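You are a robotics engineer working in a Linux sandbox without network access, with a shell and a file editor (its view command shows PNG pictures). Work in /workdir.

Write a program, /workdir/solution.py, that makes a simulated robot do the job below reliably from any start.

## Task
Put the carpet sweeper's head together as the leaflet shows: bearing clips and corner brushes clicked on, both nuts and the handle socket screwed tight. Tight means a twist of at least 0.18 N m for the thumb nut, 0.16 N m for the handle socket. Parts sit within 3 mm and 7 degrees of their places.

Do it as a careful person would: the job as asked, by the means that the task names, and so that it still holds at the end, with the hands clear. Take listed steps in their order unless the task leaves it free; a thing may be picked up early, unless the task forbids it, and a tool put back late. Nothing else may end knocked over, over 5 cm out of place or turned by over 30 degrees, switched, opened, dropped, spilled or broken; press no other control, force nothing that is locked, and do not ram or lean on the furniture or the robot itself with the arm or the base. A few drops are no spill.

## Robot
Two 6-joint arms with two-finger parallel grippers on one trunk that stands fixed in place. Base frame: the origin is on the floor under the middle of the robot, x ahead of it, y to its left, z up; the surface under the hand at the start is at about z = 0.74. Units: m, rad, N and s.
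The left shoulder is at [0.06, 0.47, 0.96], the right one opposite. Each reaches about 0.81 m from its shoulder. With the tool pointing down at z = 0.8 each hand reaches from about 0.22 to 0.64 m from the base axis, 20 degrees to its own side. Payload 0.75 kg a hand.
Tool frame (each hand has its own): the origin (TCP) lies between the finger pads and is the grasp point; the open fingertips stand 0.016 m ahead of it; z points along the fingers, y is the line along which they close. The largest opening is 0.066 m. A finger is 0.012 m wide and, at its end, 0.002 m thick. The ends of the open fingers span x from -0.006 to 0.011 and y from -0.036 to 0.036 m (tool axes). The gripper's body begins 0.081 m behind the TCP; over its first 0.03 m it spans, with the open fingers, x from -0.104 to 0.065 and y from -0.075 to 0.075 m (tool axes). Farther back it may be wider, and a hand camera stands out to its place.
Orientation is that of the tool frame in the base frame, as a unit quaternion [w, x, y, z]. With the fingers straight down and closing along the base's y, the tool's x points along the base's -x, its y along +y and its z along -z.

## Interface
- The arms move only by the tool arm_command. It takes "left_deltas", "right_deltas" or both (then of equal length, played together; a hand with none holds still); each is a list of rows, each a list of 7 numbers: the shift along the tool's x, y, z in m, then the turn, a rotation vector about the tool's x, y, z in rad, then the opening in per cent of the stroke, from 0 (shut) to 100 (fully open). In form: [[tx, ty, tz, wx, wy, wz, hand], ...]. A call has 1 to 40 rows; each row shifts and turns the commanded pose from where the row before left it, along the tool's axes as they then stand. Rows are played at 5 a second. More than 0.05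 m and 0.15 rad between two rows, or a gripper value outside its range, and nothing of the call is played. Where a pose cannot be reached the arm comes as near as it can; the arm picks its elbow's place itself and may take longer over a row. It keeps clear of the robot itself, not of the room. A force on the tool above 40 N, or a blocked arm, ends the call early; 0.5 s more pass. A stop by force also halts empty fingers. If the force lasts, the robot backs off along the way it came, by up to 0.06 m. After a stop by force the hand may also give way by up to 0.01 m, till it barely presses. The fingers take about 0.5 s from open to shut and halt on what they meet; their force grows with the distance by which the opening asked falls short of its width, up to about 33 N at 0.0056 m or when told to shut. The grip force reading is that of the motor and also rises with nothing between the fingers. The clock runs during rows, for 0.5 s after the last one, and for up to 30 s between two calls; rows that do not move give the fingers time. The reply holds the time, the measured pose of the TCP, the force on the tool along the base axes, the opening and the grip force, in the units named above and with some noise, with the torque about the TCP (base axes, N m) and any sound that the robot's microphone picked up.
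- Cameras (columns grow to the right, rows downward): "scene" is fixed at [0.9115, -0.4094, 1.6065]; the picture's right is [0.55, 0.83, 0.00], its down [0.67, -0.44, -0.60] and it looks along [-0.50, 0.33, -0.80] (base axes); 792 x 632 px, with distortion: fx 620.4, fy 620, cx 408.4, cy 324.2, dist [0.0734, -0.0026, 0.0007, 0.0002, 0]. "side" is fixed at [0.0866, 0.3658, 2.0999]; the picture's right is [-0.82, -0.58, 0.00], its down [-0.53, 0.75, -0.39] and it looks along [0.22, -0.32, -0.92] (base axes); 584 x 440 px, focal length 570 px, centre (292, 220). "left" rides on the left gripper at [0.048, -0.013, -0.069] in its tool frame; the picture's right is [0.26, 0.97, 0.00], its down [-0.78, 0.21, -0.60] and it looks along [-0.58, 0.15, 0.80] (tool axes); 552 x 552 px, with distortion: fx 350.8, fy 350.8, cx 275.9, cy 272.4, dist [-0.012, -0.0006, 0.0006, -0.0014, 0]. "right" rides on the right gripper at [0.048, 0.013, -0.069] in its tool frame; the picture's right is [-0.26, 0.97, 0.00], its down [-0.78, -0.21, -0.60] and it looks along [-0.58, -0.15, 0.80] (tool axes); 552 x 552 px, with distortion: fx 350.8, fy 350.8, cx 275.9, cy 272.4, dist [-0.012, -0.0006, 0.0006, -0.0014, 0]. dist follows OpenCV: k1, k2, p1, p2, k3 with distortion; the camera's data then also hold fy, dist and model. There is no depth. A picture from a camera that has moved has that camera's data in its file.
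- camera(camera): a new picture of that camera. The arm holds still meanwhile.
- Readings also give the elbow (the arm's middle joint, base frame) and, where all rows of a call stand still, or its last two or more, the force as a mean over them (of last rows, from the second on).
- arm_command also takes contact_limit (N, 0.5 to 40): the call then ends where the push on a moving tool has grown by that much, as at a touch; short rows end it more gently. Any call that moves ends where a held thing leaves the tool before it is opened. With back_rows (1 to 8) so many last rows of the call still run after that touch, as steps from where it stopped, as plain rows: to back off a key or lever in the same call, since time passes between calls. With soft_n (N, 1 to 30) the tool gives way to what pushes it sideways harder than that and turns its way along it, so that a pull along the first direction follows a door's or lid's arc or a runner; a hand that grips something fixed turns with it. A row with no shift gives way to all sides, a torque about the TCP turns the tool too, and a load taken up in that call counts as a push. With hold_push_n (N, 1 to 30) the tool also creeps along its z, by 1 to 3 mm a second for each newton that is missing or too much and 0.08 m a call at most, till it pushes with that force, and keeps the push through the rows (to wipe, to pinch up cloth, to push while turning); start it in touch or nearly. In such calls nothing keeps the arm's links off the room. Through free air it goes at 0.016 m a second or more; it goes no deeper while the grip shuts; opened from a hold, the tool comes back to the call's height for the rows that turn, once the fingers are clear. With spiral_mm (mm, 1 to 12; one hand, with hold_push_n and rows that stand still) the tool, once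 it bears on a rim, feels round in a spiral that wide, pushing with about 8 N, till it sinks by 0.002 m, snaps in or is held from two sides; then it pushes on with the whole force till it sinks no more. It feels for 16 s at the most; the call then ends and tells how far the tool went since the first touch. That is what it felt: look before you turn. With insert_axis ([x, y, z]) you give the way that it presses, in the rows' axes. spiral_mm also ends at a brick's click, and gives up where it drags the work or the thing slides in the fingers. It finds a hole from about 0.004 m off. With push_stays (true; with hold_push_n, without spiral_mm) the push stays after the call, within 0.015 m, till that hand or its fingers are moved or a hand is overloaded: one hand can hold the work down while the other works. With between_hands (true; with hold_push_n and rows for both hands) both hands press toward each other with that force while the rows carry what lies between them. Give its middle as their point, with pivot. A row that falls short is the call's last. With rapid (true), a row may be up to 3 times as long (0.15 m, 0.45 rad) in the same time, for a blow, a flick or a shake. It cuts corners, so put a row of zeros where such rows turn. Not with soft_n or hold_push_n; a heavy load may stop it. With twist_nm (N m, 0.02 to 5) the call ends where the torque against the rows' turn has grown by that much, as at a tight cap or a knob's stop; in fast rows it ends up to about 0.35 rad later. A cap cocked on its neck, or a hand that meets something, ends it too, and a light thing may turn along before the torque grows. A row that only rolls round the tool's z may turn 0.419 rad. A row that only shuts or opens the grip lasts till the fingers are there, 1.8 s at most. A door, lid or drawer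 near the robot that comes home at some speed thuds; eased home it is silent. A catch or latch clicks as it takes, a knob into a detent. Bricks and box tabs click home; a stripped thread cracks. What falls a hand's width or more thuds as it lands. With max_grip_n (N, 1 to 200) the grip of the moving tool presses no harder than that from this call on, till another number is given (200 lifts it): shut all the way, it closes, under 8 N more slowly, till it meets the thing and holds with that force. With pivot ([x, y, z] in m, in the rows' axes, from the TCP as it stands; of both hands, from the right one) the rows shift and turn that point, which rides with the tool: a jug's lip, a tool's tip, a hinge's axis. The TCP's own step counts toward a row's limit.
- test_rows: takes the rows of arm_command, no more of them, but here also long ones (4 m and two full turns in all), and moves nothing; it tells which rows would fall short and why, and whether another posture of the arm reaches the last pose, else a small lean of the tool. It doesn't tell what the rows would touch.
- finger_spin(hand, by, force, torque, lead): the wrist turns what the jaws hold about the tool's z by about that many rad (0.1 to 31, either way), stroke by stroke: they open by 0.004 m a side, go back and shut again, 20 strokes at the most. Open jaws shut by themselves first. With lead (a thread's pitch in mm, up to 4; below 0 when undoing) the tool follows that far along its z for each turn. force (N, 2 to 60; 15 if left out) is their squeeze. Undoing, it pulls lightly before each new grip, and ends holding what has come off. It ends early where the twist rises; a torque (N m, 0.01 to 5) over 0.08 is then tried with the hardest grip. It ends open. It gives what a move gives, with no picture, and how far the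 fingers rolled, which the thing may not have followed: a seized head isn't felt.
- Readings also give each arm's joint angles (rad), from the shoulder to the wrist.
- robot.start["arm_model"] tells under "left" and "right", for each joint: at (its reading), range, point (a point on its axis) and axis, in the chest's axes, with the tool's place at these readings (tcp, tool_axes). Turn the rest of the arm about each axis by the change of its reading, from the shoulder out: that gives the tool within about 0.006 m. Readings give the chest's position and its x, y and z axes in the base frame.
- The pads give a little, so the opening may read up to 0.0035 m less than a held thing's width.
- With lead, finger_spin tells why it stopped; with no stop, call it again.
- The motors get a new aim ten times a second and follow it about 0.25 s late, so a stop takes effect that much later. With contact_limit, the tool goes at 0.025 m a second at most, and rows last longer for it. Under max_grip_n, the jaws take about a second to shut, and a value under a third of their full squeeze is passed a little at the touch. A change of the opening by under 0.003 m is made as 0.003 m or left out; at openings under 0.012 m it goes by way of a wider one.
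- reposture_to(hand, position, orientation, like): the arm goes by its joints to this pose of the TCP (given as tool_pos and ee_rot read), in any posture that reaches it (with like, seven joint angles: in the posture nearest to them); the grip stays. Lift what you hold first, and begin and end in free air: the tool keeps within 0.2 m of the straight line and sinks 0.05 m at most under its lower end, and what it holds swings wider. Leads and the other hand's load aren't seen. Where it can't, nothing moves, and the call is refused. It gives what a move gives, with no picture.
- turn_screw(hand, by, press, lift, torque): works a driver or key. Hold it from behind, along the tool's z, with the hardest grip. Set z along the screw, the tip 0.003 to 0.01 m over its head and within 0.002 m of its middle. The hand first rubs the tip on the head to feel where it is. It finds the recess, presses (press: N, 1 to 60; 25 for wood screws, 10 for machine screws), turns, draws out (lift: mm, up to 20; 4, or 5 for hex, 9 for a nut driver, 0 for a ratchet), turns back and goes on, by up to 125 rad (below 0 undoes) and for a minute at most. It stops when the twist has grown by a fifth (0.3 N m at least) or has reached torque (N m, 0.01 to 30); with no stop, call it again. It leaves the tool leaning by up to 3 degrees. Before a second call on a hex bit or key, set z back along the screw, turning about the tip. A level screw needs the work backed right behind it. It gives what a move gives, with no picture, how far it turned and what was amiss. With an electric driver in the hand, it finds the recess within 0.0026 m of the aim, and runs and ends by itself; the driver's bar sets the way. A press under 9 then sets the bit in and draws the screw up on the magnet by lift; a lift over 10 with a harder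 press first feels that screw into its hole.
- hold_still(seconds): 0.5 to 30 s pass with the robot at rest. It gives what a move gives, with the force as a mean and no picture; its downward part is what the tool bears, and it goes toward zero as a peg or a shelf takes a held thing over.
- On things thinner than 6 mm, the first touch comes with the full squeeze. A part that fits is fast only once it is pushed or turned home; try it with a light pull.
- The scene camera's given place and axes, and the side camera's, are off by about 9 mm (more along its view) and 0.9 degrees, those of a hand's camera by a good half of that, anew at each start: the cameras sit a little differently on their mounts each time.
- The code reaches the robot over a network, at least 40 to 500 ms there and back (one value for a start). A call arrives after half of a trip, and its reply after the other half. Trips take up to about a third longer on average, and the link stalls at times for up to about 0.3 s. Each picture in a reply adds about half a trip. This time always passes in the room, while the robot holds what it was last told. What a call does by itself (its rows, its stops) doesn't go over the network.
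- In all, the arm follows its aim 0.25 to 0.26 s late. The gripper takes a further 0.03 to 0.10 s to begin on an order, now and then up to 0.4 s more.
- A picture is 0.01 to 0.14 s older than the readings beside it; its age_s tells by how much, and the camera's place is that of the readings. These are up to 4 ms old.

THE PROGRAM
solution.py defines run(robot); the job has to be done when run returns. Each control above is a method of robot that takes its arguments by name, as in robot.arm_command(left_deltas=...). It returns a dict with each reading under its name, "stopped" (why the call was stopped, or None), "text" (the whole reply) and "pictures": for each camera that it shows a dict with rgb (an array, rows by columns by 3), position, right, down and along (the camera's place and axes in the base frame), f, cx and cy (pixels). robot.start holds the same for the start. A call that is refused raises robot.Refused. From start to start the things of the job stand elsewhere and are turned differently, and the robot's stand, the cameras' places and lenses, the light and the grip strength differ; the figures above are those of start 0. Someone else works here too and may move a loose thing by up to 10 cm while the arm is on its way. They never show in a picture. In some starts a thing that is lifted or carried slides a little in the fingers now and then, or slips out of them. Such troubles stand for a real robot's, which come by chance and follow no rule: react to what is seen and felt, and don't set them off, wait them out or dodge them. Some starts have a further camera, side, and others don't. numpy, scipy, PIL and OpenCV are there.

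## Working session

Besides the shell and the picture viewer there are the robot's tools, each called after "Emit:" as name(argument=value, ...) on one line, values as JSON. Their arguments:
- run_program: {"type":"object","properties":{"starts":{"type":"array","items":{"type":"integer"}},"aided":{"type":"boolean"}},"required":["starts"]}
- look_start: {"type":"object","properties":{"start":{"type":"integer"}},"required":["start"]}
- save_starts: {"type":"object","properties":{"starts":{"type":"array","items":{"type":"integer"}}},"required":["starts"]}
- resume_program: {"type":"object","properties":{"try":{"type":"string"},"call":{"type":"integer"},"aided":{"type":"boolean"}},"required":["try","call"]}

Start 0 reads:
time: 0.0
left_tool_pos: [0.343, 0.0855, 1.0097]
left_ee_rot: [-0.004, 0.0, 1.0, 0.005]
left_force: [0.4, 0.1, -0.2]
left_moment: [-0.03, -0.03, 0.01]
left_width: 0.066
left_gripper_force: 0.1
left_joint angles: [0.935, 0.435, 0.0, 1.127, 0.002, 1.593, 0.935]
left_elbow: [0.167, 0.325, 1.2071]
right_tool_pos: [0.4386, -0.3022, 1.0312]
right_ee_rot: [-0.006, -0.001, 1.0, -0.001]
right_force: [-0.7, -0.4, -1.2]
right_moment: [0.02, -0.03, 0.01]
right_width: 0.066
right_gripper_force: 0.2
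right_joint angles: [0.415, 0.195, 0.0, 1.414, 0.003, 1.545, 0.414]
right_elbow: [0.167, -0.423, 1.243]
chest position: [-0.0001, -0.0, 0.9599]
chest axes: [[1.0, 0.0, 0.0], [0.0, 1.0, 0.0], [0.0, 0.0, 1.0]]
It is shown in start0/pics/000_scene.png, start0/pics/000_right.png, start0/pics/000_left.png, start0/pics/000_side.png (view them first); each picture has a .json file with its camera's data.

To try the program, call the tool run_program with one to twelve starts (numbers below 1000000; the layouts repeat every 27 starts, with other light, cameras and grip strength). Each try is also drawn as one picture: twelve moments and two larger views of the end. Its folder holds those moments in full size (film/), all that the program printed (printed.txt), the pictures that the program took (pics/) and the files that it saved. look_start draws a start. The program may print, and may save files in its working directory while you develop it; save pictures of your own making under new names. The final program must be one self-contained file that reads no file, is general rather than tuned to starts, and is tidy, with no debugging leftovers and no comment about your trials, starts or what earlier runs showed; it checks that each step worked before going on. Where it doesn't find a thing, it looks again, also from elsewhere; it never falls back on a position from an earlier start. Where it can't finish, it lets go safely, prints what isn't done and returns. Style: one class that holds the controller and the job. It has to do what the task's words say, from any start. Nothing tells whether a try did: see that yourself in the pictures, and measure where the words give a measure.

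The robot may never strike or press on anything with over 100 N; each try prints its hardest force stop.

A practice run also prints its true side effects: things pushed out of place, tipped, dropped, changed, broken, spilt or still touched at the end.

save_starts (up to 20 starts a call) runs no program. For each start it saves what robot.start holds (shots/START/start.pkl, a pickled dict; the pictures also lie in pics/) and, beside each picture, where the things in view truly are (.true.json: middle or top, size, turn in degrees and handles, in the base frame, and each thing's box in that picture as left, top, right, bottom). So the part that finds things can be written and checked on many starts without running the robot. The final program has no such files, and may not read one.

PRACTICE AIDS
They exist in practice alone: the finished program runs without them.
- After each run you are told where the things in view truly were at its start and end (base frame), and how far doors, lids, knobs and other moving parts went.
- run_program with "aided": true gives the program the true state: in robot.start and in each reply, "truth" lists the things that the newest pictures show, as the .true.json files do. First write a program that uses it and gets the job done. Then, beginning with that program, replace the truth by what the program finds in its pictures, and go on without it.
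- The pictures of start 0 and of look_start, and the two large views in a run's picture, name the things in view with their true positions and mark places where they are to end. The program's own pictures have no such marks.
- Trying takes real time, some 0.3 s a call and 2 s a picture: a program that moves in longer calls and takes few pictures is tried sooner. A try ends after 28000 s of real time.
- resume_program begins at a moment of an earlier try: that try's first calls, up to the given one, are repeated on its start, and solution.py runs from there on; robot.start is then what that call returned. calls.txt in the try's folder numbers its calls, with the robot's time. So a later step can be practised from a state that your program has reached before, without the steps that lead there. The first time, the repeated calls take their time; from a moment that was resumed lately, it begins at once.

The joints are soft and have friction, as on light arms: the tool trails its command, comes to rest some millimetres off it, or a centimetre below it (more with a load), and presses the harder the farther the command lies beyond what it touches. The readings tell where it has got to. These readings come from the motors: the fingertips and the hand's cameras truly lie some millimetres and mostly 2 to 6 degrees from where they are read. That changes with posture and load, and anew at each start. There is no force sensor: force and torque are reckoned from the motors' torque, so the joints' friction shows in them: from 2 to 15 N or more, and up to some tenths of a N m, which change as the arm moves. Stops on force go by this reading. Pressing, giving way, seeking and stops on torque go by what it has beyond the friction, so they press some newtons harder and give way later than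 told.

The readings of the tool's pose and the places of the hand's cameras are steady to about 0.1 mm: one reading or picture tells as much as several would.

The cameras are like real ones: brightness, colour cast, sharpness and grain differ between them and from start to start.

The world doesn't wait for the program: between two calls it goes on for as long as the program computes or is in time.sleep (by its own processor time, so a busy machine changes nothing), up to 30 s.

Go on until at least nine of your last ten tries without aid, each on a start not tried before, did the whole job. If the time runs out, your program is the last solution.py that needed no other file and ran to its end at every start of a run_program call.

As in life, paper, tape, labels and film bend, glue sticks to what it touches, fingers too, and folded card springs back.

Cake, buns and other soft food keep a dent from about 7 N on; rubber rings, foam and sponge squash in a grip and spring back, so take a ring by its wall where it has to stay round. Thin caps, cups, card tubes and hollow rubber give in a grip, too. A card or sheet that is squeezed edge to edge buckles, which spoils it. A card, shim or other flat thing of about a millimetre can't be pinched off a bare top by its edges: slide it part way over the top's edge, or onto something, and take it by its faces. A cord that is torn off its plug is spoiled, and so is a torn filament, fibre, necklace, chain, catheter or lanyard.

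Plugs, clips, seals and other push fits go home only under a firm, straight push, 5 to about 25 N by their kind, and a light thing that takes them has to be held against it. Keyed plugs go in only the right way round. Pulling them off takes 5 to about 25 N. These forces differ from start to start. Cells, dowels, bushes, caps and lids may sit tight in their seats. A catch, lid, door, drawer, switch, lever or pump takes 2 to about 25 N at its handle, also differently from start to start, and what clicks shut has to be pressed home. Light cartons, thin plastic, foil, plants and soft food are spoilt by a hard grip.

```bash
cd /workdir; ls -laR . | head -50; cat start0/pics/*.json; nproc; free -g; python3 -c "import cv2, scipy, numpy; print(cv2.__version__, scipy.__version__, numpy.__version__)"; pip list 2>/dev/null
```

```text
.:
total 16
drwxr-xr-x  4 agent agent 4096 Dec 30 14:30 .
drwxr-xr-x 22 root  root  4096 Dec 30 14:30 ..
drwxr-xr-x  2 agent agent 4096 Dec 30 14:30 pics
drwxr-xr-x  3 agent agent 4096 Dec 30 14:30 start0

./pics:
total 8
drwxr-xr-x 2 agent agent 4096 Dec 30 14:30 .
drwxr-xr-x 4 agent agent 4096 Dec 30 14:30 ..

./start0:
total 12
drwxr-xr-x 3 agent agent 4096 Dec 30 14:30 .
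drwxr-xr-x 4 agent agent 4096 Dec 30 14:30 ..
drwxr-xr-x 2 agent agent 4096 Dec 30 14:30 pics

./start0/pics:
total 1808
drwxr-xr-x 2 agent agent   4096 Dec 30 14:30 .
drwxr-xr-x 3 agent agent   4096 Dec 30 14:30 ..
-rw-r--r-- 1 agent agent    277 Jan  1  1970 000_left.json
-rw-r--r-- 1 agent agent 363395 Jan  1  1970 000_left.png
-rw-r--r-- 1 agent agent    277 Jan  1  1970 000_right.json
-rw-r--r-- 1 agent agent 387048 Jan  1  1970 000_right.png
-rw-r--r-- 1 agent agent    274 Jan  1  1970 000_scene.json
-rw-r--r-- 1 agent agent 703340 Jan  1  1970 000_scene.png
-rw-r--r-- 1 agent agent    198 Jan  1  1970 000_side.json
-rw-r--r-- 1 agent agent 368010 Jan  1  1970 000_side.png
{"position": [0.2959, 0.0722, 1.0791], "right": [-0.2555, 0.9667, 0.0132], "down": [0.7808, 0.1983, 0.5924], "along": [0.5701, 0.1617, -0.8055], "f": 350.8, "cx": 275.9, "cy": 272.4, "fy": 350.8, "dist": [-0.012, -0.0006, 0.0006, -0.0014, 0], "model": "radial", "age_s": 0.039}{"position": [0.3914, -0.2904, 1.1008], "right": [0.2551, 0.9669, -0.004], "down": [0.7826, -0.2041, 0.588], "along": [0.5678, -0.1532, -0.8088], "f": 350.8, "cx": 275.9, "cy": 272.4, "fy": 350.8, "dist": [-0.012, -0.0006, 0.0006, -0.0014, 0], "model": "radial", "age_s": 0.02}{"position": [0.9115, -0.4094, 1.6065], "right": [0.5512, 0.8344, 0.0], "down": [0.67, -0.4426, -0.5961], "along": [-0.4973, 0.3285, -0.8029], "f": 620.4, "cx": 408.4, "cy": 324.2, "fy": 620.0, "dist": [0.0734, -0.0026, 0.0007, 0.0002, 0], "model": "radial", "age_s": 0.047}{"position": [0.0866, 0.3658, 2.0999], "right": [-0.8164, -0.5775, 0.0], "down": [-0.5325, 0.7527, -0.3871], "along": [0.2235, -0.316, -0.9221], "f": 570.5, "cx": 292.0, "cy": 220.0, "age_s": 0.039}2
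               total        used        free      shared  buff/cache   available
Mem:               3           0           3           0           0           3
Swap:              0           0           0
4.12.0 1.16.1 2.3.5
```

View /workdir/start0/pics/000_scene.png

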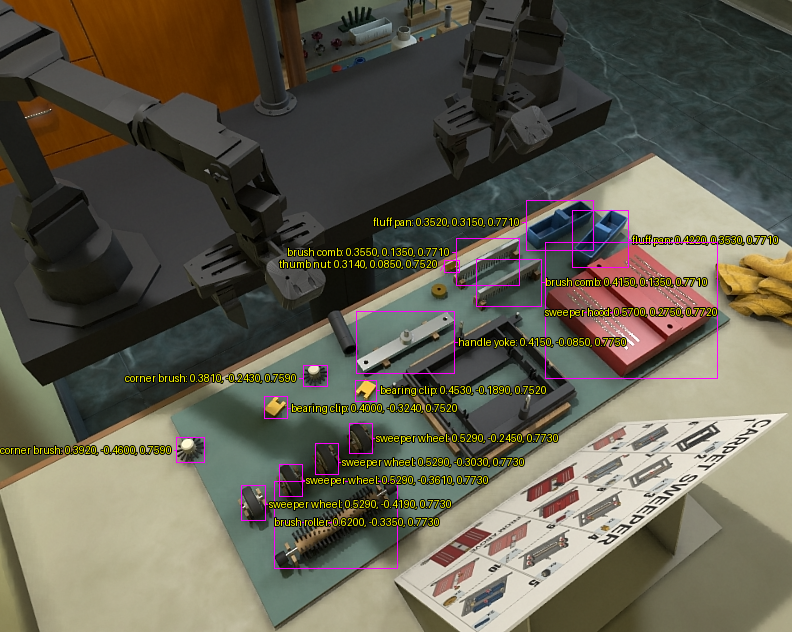

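View /workdir/start0/pics/000_right.png

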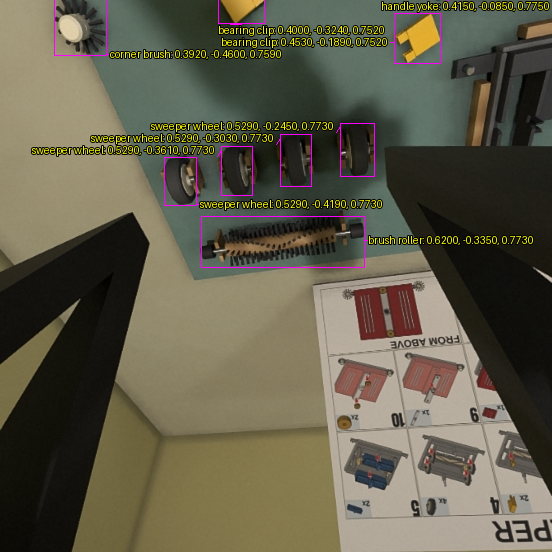

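View /workdir/start0/pics/000_left.png

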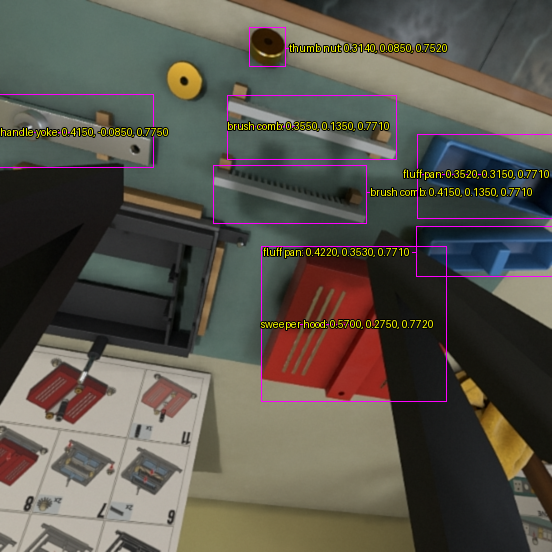

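View /workdir/start0/pics/000_side.png

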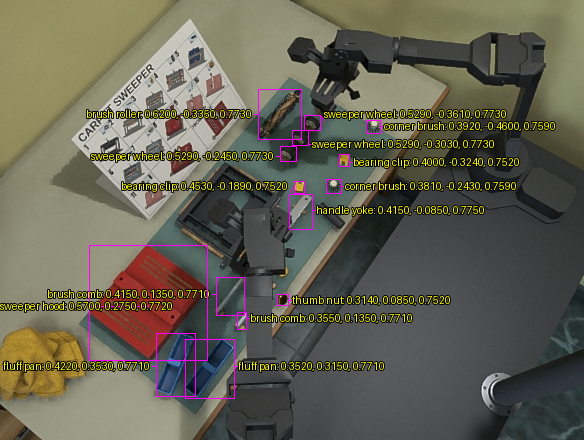

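Emit:
save_starts(starts=[0,1,2,3,4,5,6,7,8,9,10,11,12,13])

```text
shots/0: start.pkl, pics/000_scene.true.json, pics/000_right.true.json, pics/000_left.true.json, pics/000_side.true.json
shots/1: start.pkl, pics/000_scene.true.json, pics/000_right.true.json, pics/000_left.true.json, pics/000_side.true.json
shots/2: start.pkl, pics/000_scene.true.json, pics/000_right.true.json, pics/000_left.true.json, pics/000_side.true.json
shots/3: start.pkl, pics/000_scene.true.json, pics/000_right.true.json, pics/000_left.true.json, pics/000_side.true.json
shots/4: start.pkl, pics/000_scene.true.json, pics/000_right.true.json, pics/000_left.true.json, pics/000_side.true.json
shots/5: start.pkl, pics/000_scene.true.json, pics/000_right.true.json, pics/000_left.true.json, pics/000_side.true.json
shots/6: start.pkl, pics/000_scene.true.json, pics/000_right.true.json, pics/000_left.true.json, pics/000_side.true.json
shots/7: start.pkl, pics/000_scene.true.json, pics/000_right.true.json, pics/000_left.true.json, pics/000_side.true.json
shots/8: start.pkl, pics/000_scene.true.json, pics/000_right.true.json, pics/000_left.true.json, pics/000_side.true.json
shots/9: start.pkl, pics/000_scene.true.json, pics/000_right.true.json, pics/000_left.true.json, pics/000_side.true.json
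shots/10: start.pkl, pics/000_scene.true.json, pics/000_right.true.json, pics/000_left.true.json, pics/000_side.true.json
shots/11: start.pkl, pics/000_scene.true.json, pics/000_right.true.json, pics/000_left.true.json, pics/000_side.true.json
shots/12: start.pkl, pics/000_scene.true.json, pics/000_right.true.json, pics/000_left.true.json, pics/000_side.true.json
shots/13: start.pkl, pics/000_scene.true.json, pics/000_right.true.json, pics/000_left.true.json, pics/000_side.true.json
```

```bash
cd /workdir; ls -la shots/0 shots/0/pics; cat shots/0/pics/000_scene.true.json; echo; python3 -c "
import pickle
d=pickle.load(open('shots/0/start.pkl','rb'))
for k,v in d.items():
    if k=='pictures':
        for c,p in v.items(): print(c,{a:(b.shape if a=='rgb' else b) for a,b in p.items()})
    else: print(k,':',v)
"
```

```text
shots/0:
total 4024
drwxr-xr-x  3 agent agent    4096 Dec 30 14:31 .
drwxr-xr-x 16 agent agent    4096 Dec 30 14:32 ..
drwxr-xr-x  2 agent agent    4096 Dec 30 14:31 pics
-rw-r--r--  1 agent agent 4106083 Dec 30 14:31 start.pkl

shots/0/pics:
total 1832
drwxr-xr-x 2 agent agent   4096 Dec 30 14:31 .
drwxr-xr-x 3 agent agent   4096 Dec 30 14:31 ..
-rw-r--r-- 1 agent agent    277 Jan  1  1970 000_left.json
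-rw-r--r-- 1 agent agent 370699 Jan  1  1970 000_left.png
-rw-r--r-- 1 agent agent   2524 Jan  1  1970 000_left.true.json
-rw-r--r-- 1 agent agent    277 Jan  1  1970 000_right.json
-rw-r--r-- 1 agent agent 386449 Jan  1  1970 000_right.png
-rw-r--r-- 1 agent agent   2579 Jan  1  1970 000_right.true.json
-rw-r--r-- 1 agent agent    274 Jan  1  1970 000_scene.json
-rw-r--r-- 1 agent agent 705432 Jan  1  1970 000_scene.png
-rw-r--r-- 1 agent agent   2790 Jan  1  1970 000_scene.true.json
-rw-r--r-- 1 agent agent    198 Jan  1  1970 000_side.json
-rw-r--r-- 1 agent agent 361119 Jan  1  1970 000_side.png
-rw-r--r-- 1 agent agent   2759 Jan  1  1970 000_side.true.json
{"time_s": 0.0, "things": [{"name": "brush roller", "centre": [0.62, -0.335, 0.773], "size": [0.041, 0.041, 0.184], "yaw": 0.0, "tilt": 90, "foot_top_z": [0.749, 0.797], "box": [274, 481, 397, 568]}, {"name": "sweeper wheel", "centre": [0.529, -0.245, 0.773], "size": [0.046, 0.046, 0.029], "yaw": 0.0, "tilt": 90, "foot_top_z": [0.746, 0.8], "box": [349, 423, 372, 453]}, {"name": "sweeper wheel", "centre": [0.529, -0.303, 0.773], "size": [0.046, 0.046, 0.029], "yaw": 0.0, "tilt": 90, "foot_top_z": [0.746, 0.8], "box": [315, 443, 338, 474]}, {"name": "fluff pan", "centre": [0.422, 0.353, 0.771], "size": [0.137, 0.038, 0.046], "yaw": -74.0, "tilt": 0, "foot_top_z": [0.748, 0.794], "box": [572, 210, 628, 267]}, {"name": "brush comb", "centre": [0.415, 0.135, 0.771], "size": [0.138, 0.007, 0.04], "yaw": -90.0, "tilt": 0, "foot_top_z": [0.751, 0.791], "box": [476, 259, 541, 306]}, {"name": "sweeper wheel", "centre": [0.529, -0.361, 0.773], "size": [0.046, 0.046, 0.029], "yaw": 0.0, "tilt": 90, "foot_top_z": [0.746, 0.8], "box": [279, 464, 302, 496]}, {"name": "sweeper wheel", "centre": [0.529, -0.419, 0.773], "size": [0.046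, 0.046, 0.029], "yaw": 0.0, "tilt": 90, "foot_top_z": [0.746, 0.8], "box": [241, 485, 265, 520]}, {"name": "fluff pan", "centre": [0.352, 0.315, 0.771], "size": [0.137, 0.038, 0.046], "yaw": -90.0, "tilt": 0, "foot_top_z": [0.748, 0.794], "box": [526, 200, 593, 250]}, {"name": "brush comb", "centre": [0.355, 0.135, 0.771], "size": [0.138, 0.007, 0.04], "yaw": -90.0, "tilt": 0, "foot_top_z": [0.751, 0.791], "box": [456, 238, 519, 285]}, {"name": "sweeper hood", "centre": [0.57, 0.275, 0.772], "size": [0.209, 0.185, 0.049], "yaw": -90.0, "tilt": 0, "foot_top_z": [0.748, 0.797], "box": [545, 242, 717, 378]}, {"name": "handle yoke", "centre": [0.415, -0.085, 0.775], "size": [0.024, 0.184, 0.034], "yaw": 0.0, "tilt": 0, "foot_top_z": [0.758, 0.792], "box": [356, 311, 454, 373]}, {"name": "bearing clip", "centre": [0.4, -0.324, 0.752], "size": [0.009, 0.022, 0.028], "yaw": -68.0, "tilt": 90, "foot_top_z": [0.748, 0.757], "box": [264, 396, 287, 418]}, {"name": "corner brush", "centre": [0.381, -0.243, 0.759], "size": [0.038, 0.038, 0.022], "yaw": -104.0, "tilt": 0, "foot_top_z": [0.748, 0.77], "box": [303, 365, 327, 386]}, {"name": "thumb nut", "centre": [0.314, 0.085, 0.752], "size": [0.027, 0.026, 0.014], "yaw": 154.0, "tilt": 50, "foot_top_z": [0.734, 0.769], "box": [444, 260, 459, 272]}, {"name": "bearing clip", "centre": [0.453, -0.189, 0.752], "size": [0.009, 0.022, 0.028], "yaw": 113.0, "tilt": 90, "foot_top_z": [0.748, 0.757], "box": [355, 380, 376, 401]}, {"name": "corner brush", "centre": [0.392, -0.46, 0.759], "size": [0.038, 0.038, 0.022], "yaw": 90.0, "tilt": 0, "foot_top_z": [0.748, 0.77], "box": [176, 437, 204, 462]}]}
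stopped : None
text : time: 0.0
left_tool_pos: [0.343, 0.0855, 1.0097]
left_ee_rot: [-0.004, 0.0, 1.0, 0.005]
left_force: [0.4, 0.1, -0.2]
left_moment: [-0.03, -0.03, 0.01]
left_width: 0.066
left_gripper_force: 0.1
left_joint angles: [0.935, 0.435, 0.0, 1.127, 0.002, 1.593, 0.935]
left_elbow: [0.167, 0.325, 1.2071]
right_tool_pos: [0.4386, -0.3022, 1.0312]
right_ee_rot: [-0.006, -0.001, 1.0, -0.001]
right_force: [-0.7, -0.4, -1.2]
right_moment: [0.02, -0.03, 0.01]
right_width: 0.066
right_gripper_force: 0.2
right_joint angles: [0.415, 0.195, 0.0, 1.414, 0.003, 1.545, 0.414]
right_elbow: [0.167, -0.423, 1.243]
chest position: [-0.0001, -0.0, 0.9599]
chest axes: [[1.0, 0.0, 0.0], [0.0, 1.0, 0.0], [0.0, 0.0, 1.0]]
time : 0.0
left_tool_pos : [0.343, 0.0855, 1.0097]
left_ee_rot : [-0.004, 0.0, 1.0, 0.005]
left_force : [0.4, 0.1, -0.2]
left_moment : [-0.03, -0.03, 0.01]
left_width : 0.066
left_gripper_force : 0.1
left_joint angles : [0.935, 0.435, 0.0, 1.127, 0.002, 1.593, 0.935]
left_elbow : [0.167, 0.325, 1.2071]
right_tool_pos : [0.4386, -0.3022, 1.0312]
right_ee_rot : [-0.006, -0.001, 1.0, -0.001]
right_force : [-0.7, -0.4, -1.2]
right_moment : [0.02, -0.03, 0.01]
right_width : 0.066
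right_gripper_force : 0.2
right_joint angles : [0.415, 0.195, 0.0, 1.414, 0.003, 1.545, 0.414]
right_elbow : [0.167, -0.423, 1.243]
chest position : [-0.0001, -0.0, 0.9599]
chest axes : [[1.0, 0.0, 0.0], [0.0, 1.0, 0.0], [0.0, 0.0, 1.0]]
scene {'position': array([ 0.9115, -0.4094,  1.6065]), 'right': array([0.5512, 0.8344, 0.    ]), 'down': array([ 0.67  , -0.4426, -0.5961]), 'along': array([-0.4973,  0.3285, -0.8029]), 'f': 620.4, 'cx': 408.4, 'cy': 324.2, 'fy': 620.0, 'dist': array([ 0.0734, -0.0026,  0.0007,  0.0002,  0.    ]), 'model': 'radial', 'age_s': 0.047, 'rgb': (632, 792, 3)}
right {'position': array([ 0.3914, -0.2904,  1.1008]), 'right': array([ 0.2551,  0.9669, -0.004 ]), 'down': array([ 0.7826, -0.2041,  0.588 ]), 'along': array([ 0.5678, -0.1532, -0.8088]), 'f': 350.8, 'cx': 275.9, 'cy': 272.4, 'fy': 350.8, 'dist': array([-0.012 , -0.0006,  0.0006, -0.0014,  0.    ]), 'model': 'radial', 'age_s': 0.02, 'rgb': (552, 552, 3)}
left {'position': array([0.2959, 0.0722, 1.0791]), 'right': array([-0.2555,  0.9667,  0.0132]), 'down': array([0.7808, 0.1983, 0.5924]), 'along': array([ 0.5701,  0.1617, -0.8055]), 'f': 350.8, 'cx': 275.9, 'cy': 272.4, 'fy': 350.8, 'dist': array([-0.012 , -0.0006,  0.0006, -0.0014,  0.    ]), 'model': 'radial', 'age_s': 0.039, 'rgb': (552, 552, 3)}
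side {'position': array([0.0866, 0.3658, 2.0999]), 'right': array([-0.8164, -0.5775,  0.    ]), 'down': array([-0.5325,  0.7527, -0.3871]), 'along': array([ 0.2235, -0.316 , -0.9221]), 'f': 570.5, 'cx': 292.0, 'cy': 220.0, 'age_s': 0.039, 'rgb': (440, 584, 3)}
arm_model : {'left': {'at': [0.93585, 0.43476, 0.0, 1.12818, 0.00157, 1.59314, 0.93515], 'range': [[-3.05433, 3.05433], [-1.81514, 1.22173], [0.0, 0.0], [0.03491, 3.10669], [-3.05433, 3.05433], [-1.8326, 2.19911], [-3.05433, 3.05433]], 'point': [[0.06, 0.47, -0.048], [0.06, 0.47, 0.0], [0.06, 0.47, 0.0], [0.167, 0.3248, 0.247], [0.2856, 0.1638, 0.2486], [0.3449, 0.0833, 0.2494], [0.3439, 0.0844, 0.1446]], 'axis': [[0.0, 0.0, -1.0], [0.8051, 0.5931, 0.0], [0.0, 0.0, 0.0], [0.8051, 0.5931, 0.0], [-0.5931, 0.8051, -0.0079], [0.8051, 0.5931, -0.0016], [0.0099, -0.0107, 0.9999]], 'slides': [False, False, False, False, False, False, False], 'tcp': [0.343, 0.0854, 0.0497], 'tool_axes': [[-1.0, 0.0, 0.0091], [0.0001, 0.9999, 0.0107], [-0.0091, 0.0107, -0.9999]]}, 'right': {'at': [0.41626, 0.19548, 0.0, 1.41441, 0.00314, 1.54374, 0.41382], 'range': [[-3.05433, 3.05433], [-1.81514, 1.22173], [0.0, 0.0], [0.03491, 3.10669], [-3.05433, 3.05433], [-1.8326, 2.19911], [-3.05433, 3.05433]], 'point': [[0.06, -0.47, -0.0481], [0.06, -0.47, 0.0], [0.06, -0.47, 0.0], [0.1667, -0.4228, 0.2827], [0.3495, -0.342, 0.2749], [0.4409, -0.3016, 0.271], [0.4396, -0.3018, 0.1662]], 'axis': [[0.0, 0.0, 1.0], [-0.4043, 0.9146, 0.0], [0.0, 0.0, 0.0], [-0.4043, 0.9146, 0.0], [0.9139, 0.404, -0.0391], [-0.4042, 0.9147, 0.0032], [-0.0124, -0.002, -0.9999]], 'slides': [False, False, False, False, False, False, False], 'tcp': [0.4385, -0.302, 0.0712], 'tool_axes': [[-0.9999, -0.0016, 0.0116], [-0.0016, 1.0, -0.002], [-0.0116, -0.002, -0.9999]]}}
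```

Emit:
save_starts(starts=[14,15,16,17,18,19,20,21,22,23,24,25,26,27,28])

```text
shots/14: start.pkl, pics/000_scene.true.json, pics/000_right.true.json, pics/000_left.true.json, pics/000_side.true.json
shots/15: start.pkl, pics/000_scene.true.json, pics/000_right.true.json, pics/000_left.true.json, pics/000_side.true.json
shots/16: start.pkl, pics/000_scene.true.json, pics/000_right.true.json, pics/000_left.true.json, pics/000_side.true.json
shots/17: start.pkl, pics/000_scene.true.json, pics/000_right.true.json, pics/000_left.true.json, pics/000_side.true.json
shots/18: start.pkl, pics/000_scene.true.json, pics/000_right.true.json, pics/000_left.true.json, pics/000_side.true.json
shots/19: start.pkl, pics/000_scene.true.json, pics/000_right.true.json, pics/000_left.true.json, pics/000_side.true.json
shots/20: start.pkl, pics/000_scene.true.json, pics/000_right.true.json, pics/000_left.true.json, pics/000_side.true.json
shots/21: start.pkl, pics/000_scene.true.json, pics/000_right.true.json, pics/000_left.true.json, pics/000_side.true.json
shots/22: start.pkl, pics/000_scene.true.json, pics/000_right.true.json, pics/000_left.true.json, pics/000_side.true.json
shots/23: start.pkl, pics/000_scene.true.json, pics/000_right.true.json, pics/000_left.true.json, pics/000_side.true.json
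shots/24: start.pkl, pics/000_scene.true.json, pics/000_right.true.json, pics/000_left.true.json, pics/000_side.true.json
shots/25: start.pkl, pics/000_scene.true.json, pics/000_right.true.json, pics/000_left.true.json, pics/000_side.true.json
shots/26: start.pkl, pics/000_scene.true.json, pics/000_right.true.json, pics/000_left.true.json, pics/000_side.true.json
shots/27: start.pkl, pics/000_scene.true.json, pics/000_right.true.json, pics/000_left.true.json, pics/000_side.true.json
shots/28: start.pkl, pics/000_scene.true.json, pics/000_right.true.json, pics/000_left.true.json, pics/000_side.true.json
```

```bash
cd /workdir; mkdir -p v tools; cat > tools/crop.py <<'E'
import sys, cv2
p=sys.argv[1]; x0,y0,x1,y1=map(int,sys.argv[2:6]); s=float(sys.argv[6]); out=sys.argv[7] if len(sys.argv)>7 else 'v/c.png'
im=cv2.imread(p)[y0:y1,x0:x1]
cv2.imwrite(out,cv2.resize(im,None,fx=s,fy=s,interpolation=cv2.INTER_CUBIC))
E
python3 tools/crop.py shots/0/pics/000_scene.png 150 150 750 632 2.2 v/a.png
python3 - <<'E'
import json,glob
for s in range(29):
    seen={}
    for c in ['scene','side','left','right']:
        try: d=json.load(open(f'/workdir/shots/{s}/pics/000_{c}.true.json'))
        except: continue
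        for t in d['things']:
            seen[(t['name'],tuple(t['centre']))]=t
    if s<5 or s>26:
        print(s)
        for k in sorted(seen): t=seen[k]; print('   ',t['name'],t['centre'],t['size'],t['yaw'],t['tilt'],t['foot_top_z'],[x for x in t if x not in('name','centre','size','yaw','tilt','foot_top_z','box')])
E
ls shots/*/pics/000_side.png | wc -l
```

```text
0
    bearing clip [0.4, -0.324, 0.752] [0.009, 0.022, 0.028] -68.0 90 [0.748, 0.757] []
    bearing clip [0.453, -0.189, 0.752] [0.009, 0.022, 0.028] 113.0 90 [0.748, 0.757] []
    brush comb [0.355, 0.135, 0.771] [0.138, 0.007, 0.04] -90.0 0 [0.751, 0.791] []
    brush comb [0.415, 0.135, 0.771] [0.138, 0.007, 0.04] -90.0 0 [0.751, 0.791] []
    brush roller [0.62, -0.335, 0.773] [0.041, 0.041, 0.184] 0.0 90 [0.749, 0.797] []
    corner brush [0.381, -0.243, 0.759] [0.038, 0.038, 0.022] -104.0 0 [0.748, 0.77] []
    corner brush [0.392, -0.46, 0.759] [0.038, 0.038, 0.022] 90.0 0 [0.748, 0.77] []
    fluff pan [0.352, 0.315, 0.771] [0.137, 0.038, 0.046] -90.0 0 [0.748, 0.794] []
    fluff pan [0.422, 0.353, 0.771] [0.137, 0.038, 0.046] -74.0 0 [0.748, 0.794] []
    handle yoke [0.415, -0.085, 0.775] [0.024, 0.184, 0.034] 0.0 0 [0.758, 0.792] []
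    sweeper hood [0.57, 0.275, 0.772] [0.209, 0.185, 0.049] -90.0 0 [0.748, 0.797] []
    sweeper wheel [0.529, -0.419, 0.773] [0.046, 0.046, 0.029] 0.0 90 [0.746, 0.8] []
    sweeper wheel [0.529, -0.361, 0.773] [0.046, 0.046, 0.029] 0.0 90 [0.746, 0.8] []
    sweeper wheel [0.529, -0.303, 0.773] [0.046, 0.046, 0.029] 0.0 90 [0.746, 0.8] []
    sweeper wheel [0.529, -0.245, 0.773] [0.046, 0.046, 0.029] 0.0 90 [0.746, 0.8] []
    thumb nut [0.314, 0.085, 0.752] [0.027, 0.026, 0.014] 154.0 50 [0.734, 0.769] []
1
    bearing clip [0.438, -0.209, 0.752] [0.009, 0.022, 0.028] 159.0 90 [0.748, 0.757] []
    bearing clip [0.672, -0.258, 0.752] [0.009, 0.022, 0.028] 76.0 90 [0.748, 0.757] []
    brush comb [0.355, 0.185, 0.771] [0.138, 0.007, 0.04] -90.0 0 [0.751, 0.791] []
    brush comb [0.415, 0.185, 0.771] [0.138, 0.007, 0.04] -90.0 0 [0.751, 0.791] []
    brush roller [0.62, -0.285, 0.773] [0.041, 0.041, 0.184] 0.0 90 [0.749, 0.797] []
    corner brush [0.31, -0.235, 0.756] [0.038, 0.038, 0.022] -77.0 18 [0.739, 0.774] []
    corner brush [0.455, -0.349, 0.759] [0.038, 0.038, 0.022] 84.0 0 [0.748, 0.77] []
    fluff pan [0.36, 0.315, 0.771] [0.137, 0.038, 0.046] -180.0 0 [0.748, 0.794] []
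    fluff pan [0.363, 0.452, 0.771] [0.137, 0.038, 0.046] 97.0 0 [0.748, 0.794] []
    handle yoke [0.415, -0.035, 0.775] [0.024, 0.184, 0.034] 0.0 0 [0.758, 0.792] []
    sweeper hood [0.57, 0.325, 0.772] [0.209, 0.185, 0.049] -90.0 0 [0.748, 0.797] []
    sweeper wheel [0.529, -0.369, 0.773] [0.046, 0.046, 0.029] 0.0 90 [0.746, 0.8] []
    sweeper wheel [0.529, -0.311, 0.773] [0.046, 0.046, 0.029] 0.0 90 [0.746, 0.8] []
    sweeper wheel [0.529, -0.253, 0.773] [0.046, 0.046, 0.029] 0.0 90 [0.746, 0.8] []
    sweeper wheel [0.529, -0.195, 0.773] [0.046, 0.046, 0.029] 0.0 90 [0.746, 0.8] []
    thumb nut [0.438, 0.088, 0.755] [0.027, 0.026, 0.014] 11.0 0 [0.748, 0.762] []
2
    bearing clip [0.471, -0.228, 0.752] [0.009, 0.022, 0.028] 77.0 90 [0.748, 0.757] []
    bearing clip [0.49, -0.255, 0.762] [0.009, 0.022, 0.028] -90.0 0 [0.748, 0.776] []
    brush comb [0.405, 0.135, 0.771] [0.138, 0.007, 0.04] -90.0 0 [0.751, 0.791] []
    brush comb [0.465, 0.135, 0.771] [0.138, 0.007, 0.04] -90.0 0 [0.751, 0.791] []
    brush roller [0.67, -0.335, 0.773] [0.041, 0.041, 0.184] 0.0 90 [0.749, 0.797] []
    corner brush [0.417, -0.46, 0.759] [0.038, 0.038, 0.022] 13.0 0 [0.748, 0.77] []
    corner brush [0.457, -0.387, 0.759] [0.038, 0.038, 0.022] 38.0 0 [0.748, 0.77] []
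    fluff pan [0.356, 0.354, 0.768] [0.137, 0.038, 0.046] -95.0 14 [0.74, 0.797] []
    fluff pan [0.472, 0.315, 0.771] [0.137, 0.038, 0.046] -90.0 0 [0.748, 0.794] []
    handle yoke [0.465, -0.085, 0.775] [0.024, 0.184, 0.034] 0.0 0 [0.758, 0.792] []
    sweeper hood [0.62, 0.275, 0.772] [0.209, 0.185, 0.049] -90.0 0 [0.748, 0.797] []
    sweeper wheel [0.579, -0.419, 0.773] [0.046, 0.046, 0.029] 0.0 90 [0.746, 0.8] []
    sweeper wheel [0.579, -0.361, 0.773] [0.046, 0.046, 0.029] 0.0 90 [0.746, 0.8] []
    sweeper wheel [0.579, -0.303, 0.773] [0.046, 0.046, 0.029] 0.0 90 [0.746, 0.8] []
    sweeper wheel [0.579, -0.245, 0.773] [0.046, 0.046, 0.029] 0.0 90 [0.746, 0.8] []
    thumb nut [0.363, -0.063, 0.751] [0.027, 0.026, 0.014] 83.0 41 [0.736, 0.766] []
3
    bearing clip [0.426, -0.182, 0.752] [0.009, 0.022, 0.028] 175.0 90 [0.748, 0.757] []
    bearing clip [0.587, -0.16, 0.752] [0.009, 0.022, 0.028] 63.0 90 [0.748, 0.757] []
    brush comb [0.305, 0.185, 0.771] [0.138, 0.007, 0.04] -90.0 0 [0.751, 0.791] []
    brush comb [0.365, 0.185, 0.771] [0.138, 0.007, 0.04] -90.0 0 [0.751, 0.791] []
    brush roller [0.57, -0.285, 0.773] [0.041, 0.041, 0.184] 0.0 90 [0.749, 0.797] []
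    corner brush [0.277, -0.386, 0.759] [0.038, 0.038, 0.022] 114.0 0 [0.748, 0.77] []
    corner brush [0.295, -0.294, 0.759] [0.038, 0.038, 0.022] 25.0 0 [0.748, 0.77] []
    fluff pan [0.302, 0.365, 0.771] [0.137, 0.038, 0.046] -90.0 0 [0.748, 0.794] []
    fluff pan [0.372, 0.365, 0.771] [0.137, 0.038, 0.046] -90.0 0 [0.748, 0.794] []
    handle yoke [0.365, -0.035, 0.775] [0.024, 0.184, 0.034] 0.0 0 [0.758, 0.792] []
    sweeper hood [0.52, 0.325, 0.772] [0.209, 0.185, 0.049] -90.0 0 [0.748, 0.797] []
    sweeper wheel [0.48, -0.369, 0.773] [0.046, 0.046, 0.029] 0.0 90 [0.746, 0.8] []
    sweeper wheel [0.48, -0.311, 0.773] [0.046, 0.046, 0.029] 0.0 90 [0.746, 0.8] []
    sweeper wheel [0.48, -0.253, 0.773] [0.046, 0.046, 0.029] 0.0 90 [0.746, 0.8] []
    sweeper wheel [0.48, -0.195, 0.773] [0.046, 0.046, 0.029] 0.0 90 [0.746, 0.8] []
    thumb nut [0.272, 0.041, 0.755] [0.027, 0.026, 0.014] -177.0 0 [0.748, 0.762] []
4
    bearing clip [0.524, -0.143, 0.752] [0.009, 0.022, 0.028] 12.0 90 [0.748, 0.757] []
    bearing clip [0.701, -0.137, 0.752] [0.009, 0.022, 0.028] 133.0 90 [0.748, 0.757] []
    brush comb [0.405, 0.185, 0.771] [0.138, 0.007, 0.04] -90.0 0 [0.751, 0.791] []
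    brush comb [0.465, 0.185, 0.771] [0.138, 0.007, 0.04] -90.0 0 [0.751, 0.791] []
    brush roller [0.67, -0.285, 0.773] [0.041, 0.041, 0.184] 0.0 90 [0.749, 0.797] []
    corner brush [0.389, -0.191, 0.759] [0.038, 0.038, 0.022] -169.0 0 [0.748, 0.77] []
    corner brush [0.456, -0.358, 0.759] [0.038, 0.038, 0.022] -178.0 0 [0.748, 0.77] []
    fluff pan [0.396, 0.356, 0.771] [0.137, 0.038, 0.046] 87.0 0 [0.748, 0.794] []
    fluff pan [0.46, 0.403, 0.771] [0.137, 0.038, 0.046] 83.0 0 [0.748, 0.794] []
    handle yoke [0.465, -0.035, 0.775] [0.024, 0.184, 0.034] 0.0 0 [0.758, 0.792] []
    sweeper hood [0.62, 0.325, 0.772] [0.209, 0.185, 0.049] -90.0 0 [0.748, 0.797] []
    sweeper wheel [0.579, -0.369, 0.773] [0.046, 0.046, 0.029] 0.0 90 [0.746, 0.8] []
    sweeper wheel [0.579, -0.311, 0.773] [0.046, 0.046, 0.029] 0.0 90 [0.746, 0.8] []
    sweeper wheel [0.579, -0.253, 0.773] [0.046, 0.046, 0.029] 0.0 90 [0.746, 0.8] []
    sweeper wheel [0.579, -0.195, 0.773] [0.046, 0.046, 0.029] 0.0 90 [0.746, 0.8] []
    thumb nut [0.361, -0.014, 0.749] [0.027, 0.026, 0.014] -30.0 14 [0.738, 0.76] []
27
    bearing clip [0.4, -0.324, 0.752] [0.009, 0.022, 0.028] -68.0 90 [0.748, 0.757] []
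    bearing clip [0.453, -0.189, 0.752] [0.009, 0.022, 0.028] 113.0 90 [0.748, 0.757] []
    brush comb [0.355, 0.135, 0.771] [0.138, 0.007, 0.04] -90.0 0 [0.751, 0.791] []
    brush comb [0.415, 0.135, 0.771] [0.138, 0.007, 0.04] -90.0 0 [0.751, 0.791] []
    brush roller [0.62, -0.335, 0.773] [0.041, 0.041, 0.184] 0.0 90 [0.749, 0.797] []
    corner brush [0.381, -0.243, 0.759] [0.038, 0.038, 0.022] -104.0 0 [0.748, 0.77] []
    corner brush [0.392, -0.46, 0.759] [0.038, 0.038, 0.022] 90.0 0 [0.748, 0.77] []
    fluff pan [0.352, 0.315, 0.771] [0.137, 0.038, 0.046] -90.0 0 [0.748, 0.794] []
    fluff pan [0.422, 0.353, 0.771] [0.137, 0.038, 0.046] -74.0 0 [0.748, 0.794] []
    handle yoke [0.415, -0.085, 0.775] [0.024, 0.184, 0.034] 0.0 0 [0.758, 0.792] []
    sweeper hood [0.57, 0.275, 0.772] [0.209, 0.185, 0.049] -90.0 0 [0.748, 0.797] []
    sweeper wheel [0.53, -0.419, 0.773] [0.046, 0.046, 0.029] 0.0 90 [0.746, 0.8] []
    sweeper wheel [0.53, -0.361, 0.773] [0.046, 0.046, 0.029] 0.0 90 [0.746, 0.8] []
    sweeper wheel [0.53, -0.303, 0.773] [0.046, 0.046, 0.029] 0.0 90 [0.746, 0.8] []
    sweeper wheel [0.53, -0.245, 0.773] [0.046, 0.046, 0.029] 0.0 90 [0.746, 0.8] []
    thumb nut [0.314, 0.085, 0.752] [0.027, 0.026, 0.014] 154.0 50 [0.734, 0.769] []
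28
    bearing clip [0.438, -0.209, 0.752] [0.009, 0.022, 0.028] 159.0 90 [0.748, 0.757] []
    bearing clip [0.672, -0.258, 0.752] [0.009, 0.022, 0.028] 76.0 90 [0.748, 0.757] []
    brush comb [0.355, 0.185, 0.771] [0.138, 0.007, 0.04] -90.0 0 [0.751, 0.791] []
    brush comb [0.415, 0.185, 0.771] [0.138, 0.007, 0.04] -90.0 0 [0.751, 0.791] []
    brush roller [0.62, -0.285, 0.773] [0.041, 0.041, 0.184] 0.0 90 [0.749, 0.797] []
    corner brush [0.31, -0.235, 0.756] [0.038, 0.038, 0.022] -77.0 18 [0.739, 0.774] []
    corner brush [0.455, -0.349, 0.759] [0.038, 0.038, 0.022] 84.0 0 [0.748, 0.77] []
    fluff pan [0.36, 0.315, 0.771] [0.137, 0.038, 0.046] -180.0 0 [0.748, 0.794] []
    fluff pan [0.363, 0.452, 0.771] [0.137, 0.038, 0.046] 97.0 0 [0.748, 0.794] []
    handle yoke [0.415, -0.035, 0.775] [0.024, 0.184, 0.034] 0.0 0 [0.758, 0.792] []
    sweeper hood [0.57, 0.325, 0.772] [0.209, 0.185, 0.049] -90.0 0 [0.748, 0.797] []
    sweeper wheel [0.529, -0.369, 0.773] [0.046, 0.046, 0.029] 0.0 90 [0.746, 0.8] []
    sweeper wheel [0.529, -0.311, 0.773] [0.046, 0.046, 0.029] 0.0 90 [0.746, 0.8] []
    sweeper wheel [0.529, -0.253, 0.773] [0.046, 0.046, 0.029] 0.0 90 [0.746, 0.8] []
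    sweeper wheel [0.529, -0.195, 0.773] [0.046, 0.046, 0.029] 0.0 90 [0.746, 0.8] []
    thumb nut [0.438, 0.088, 0.755] [0.027, 0.026, 0.014] 11.0 0 [0.748, 0.762] []
29
```

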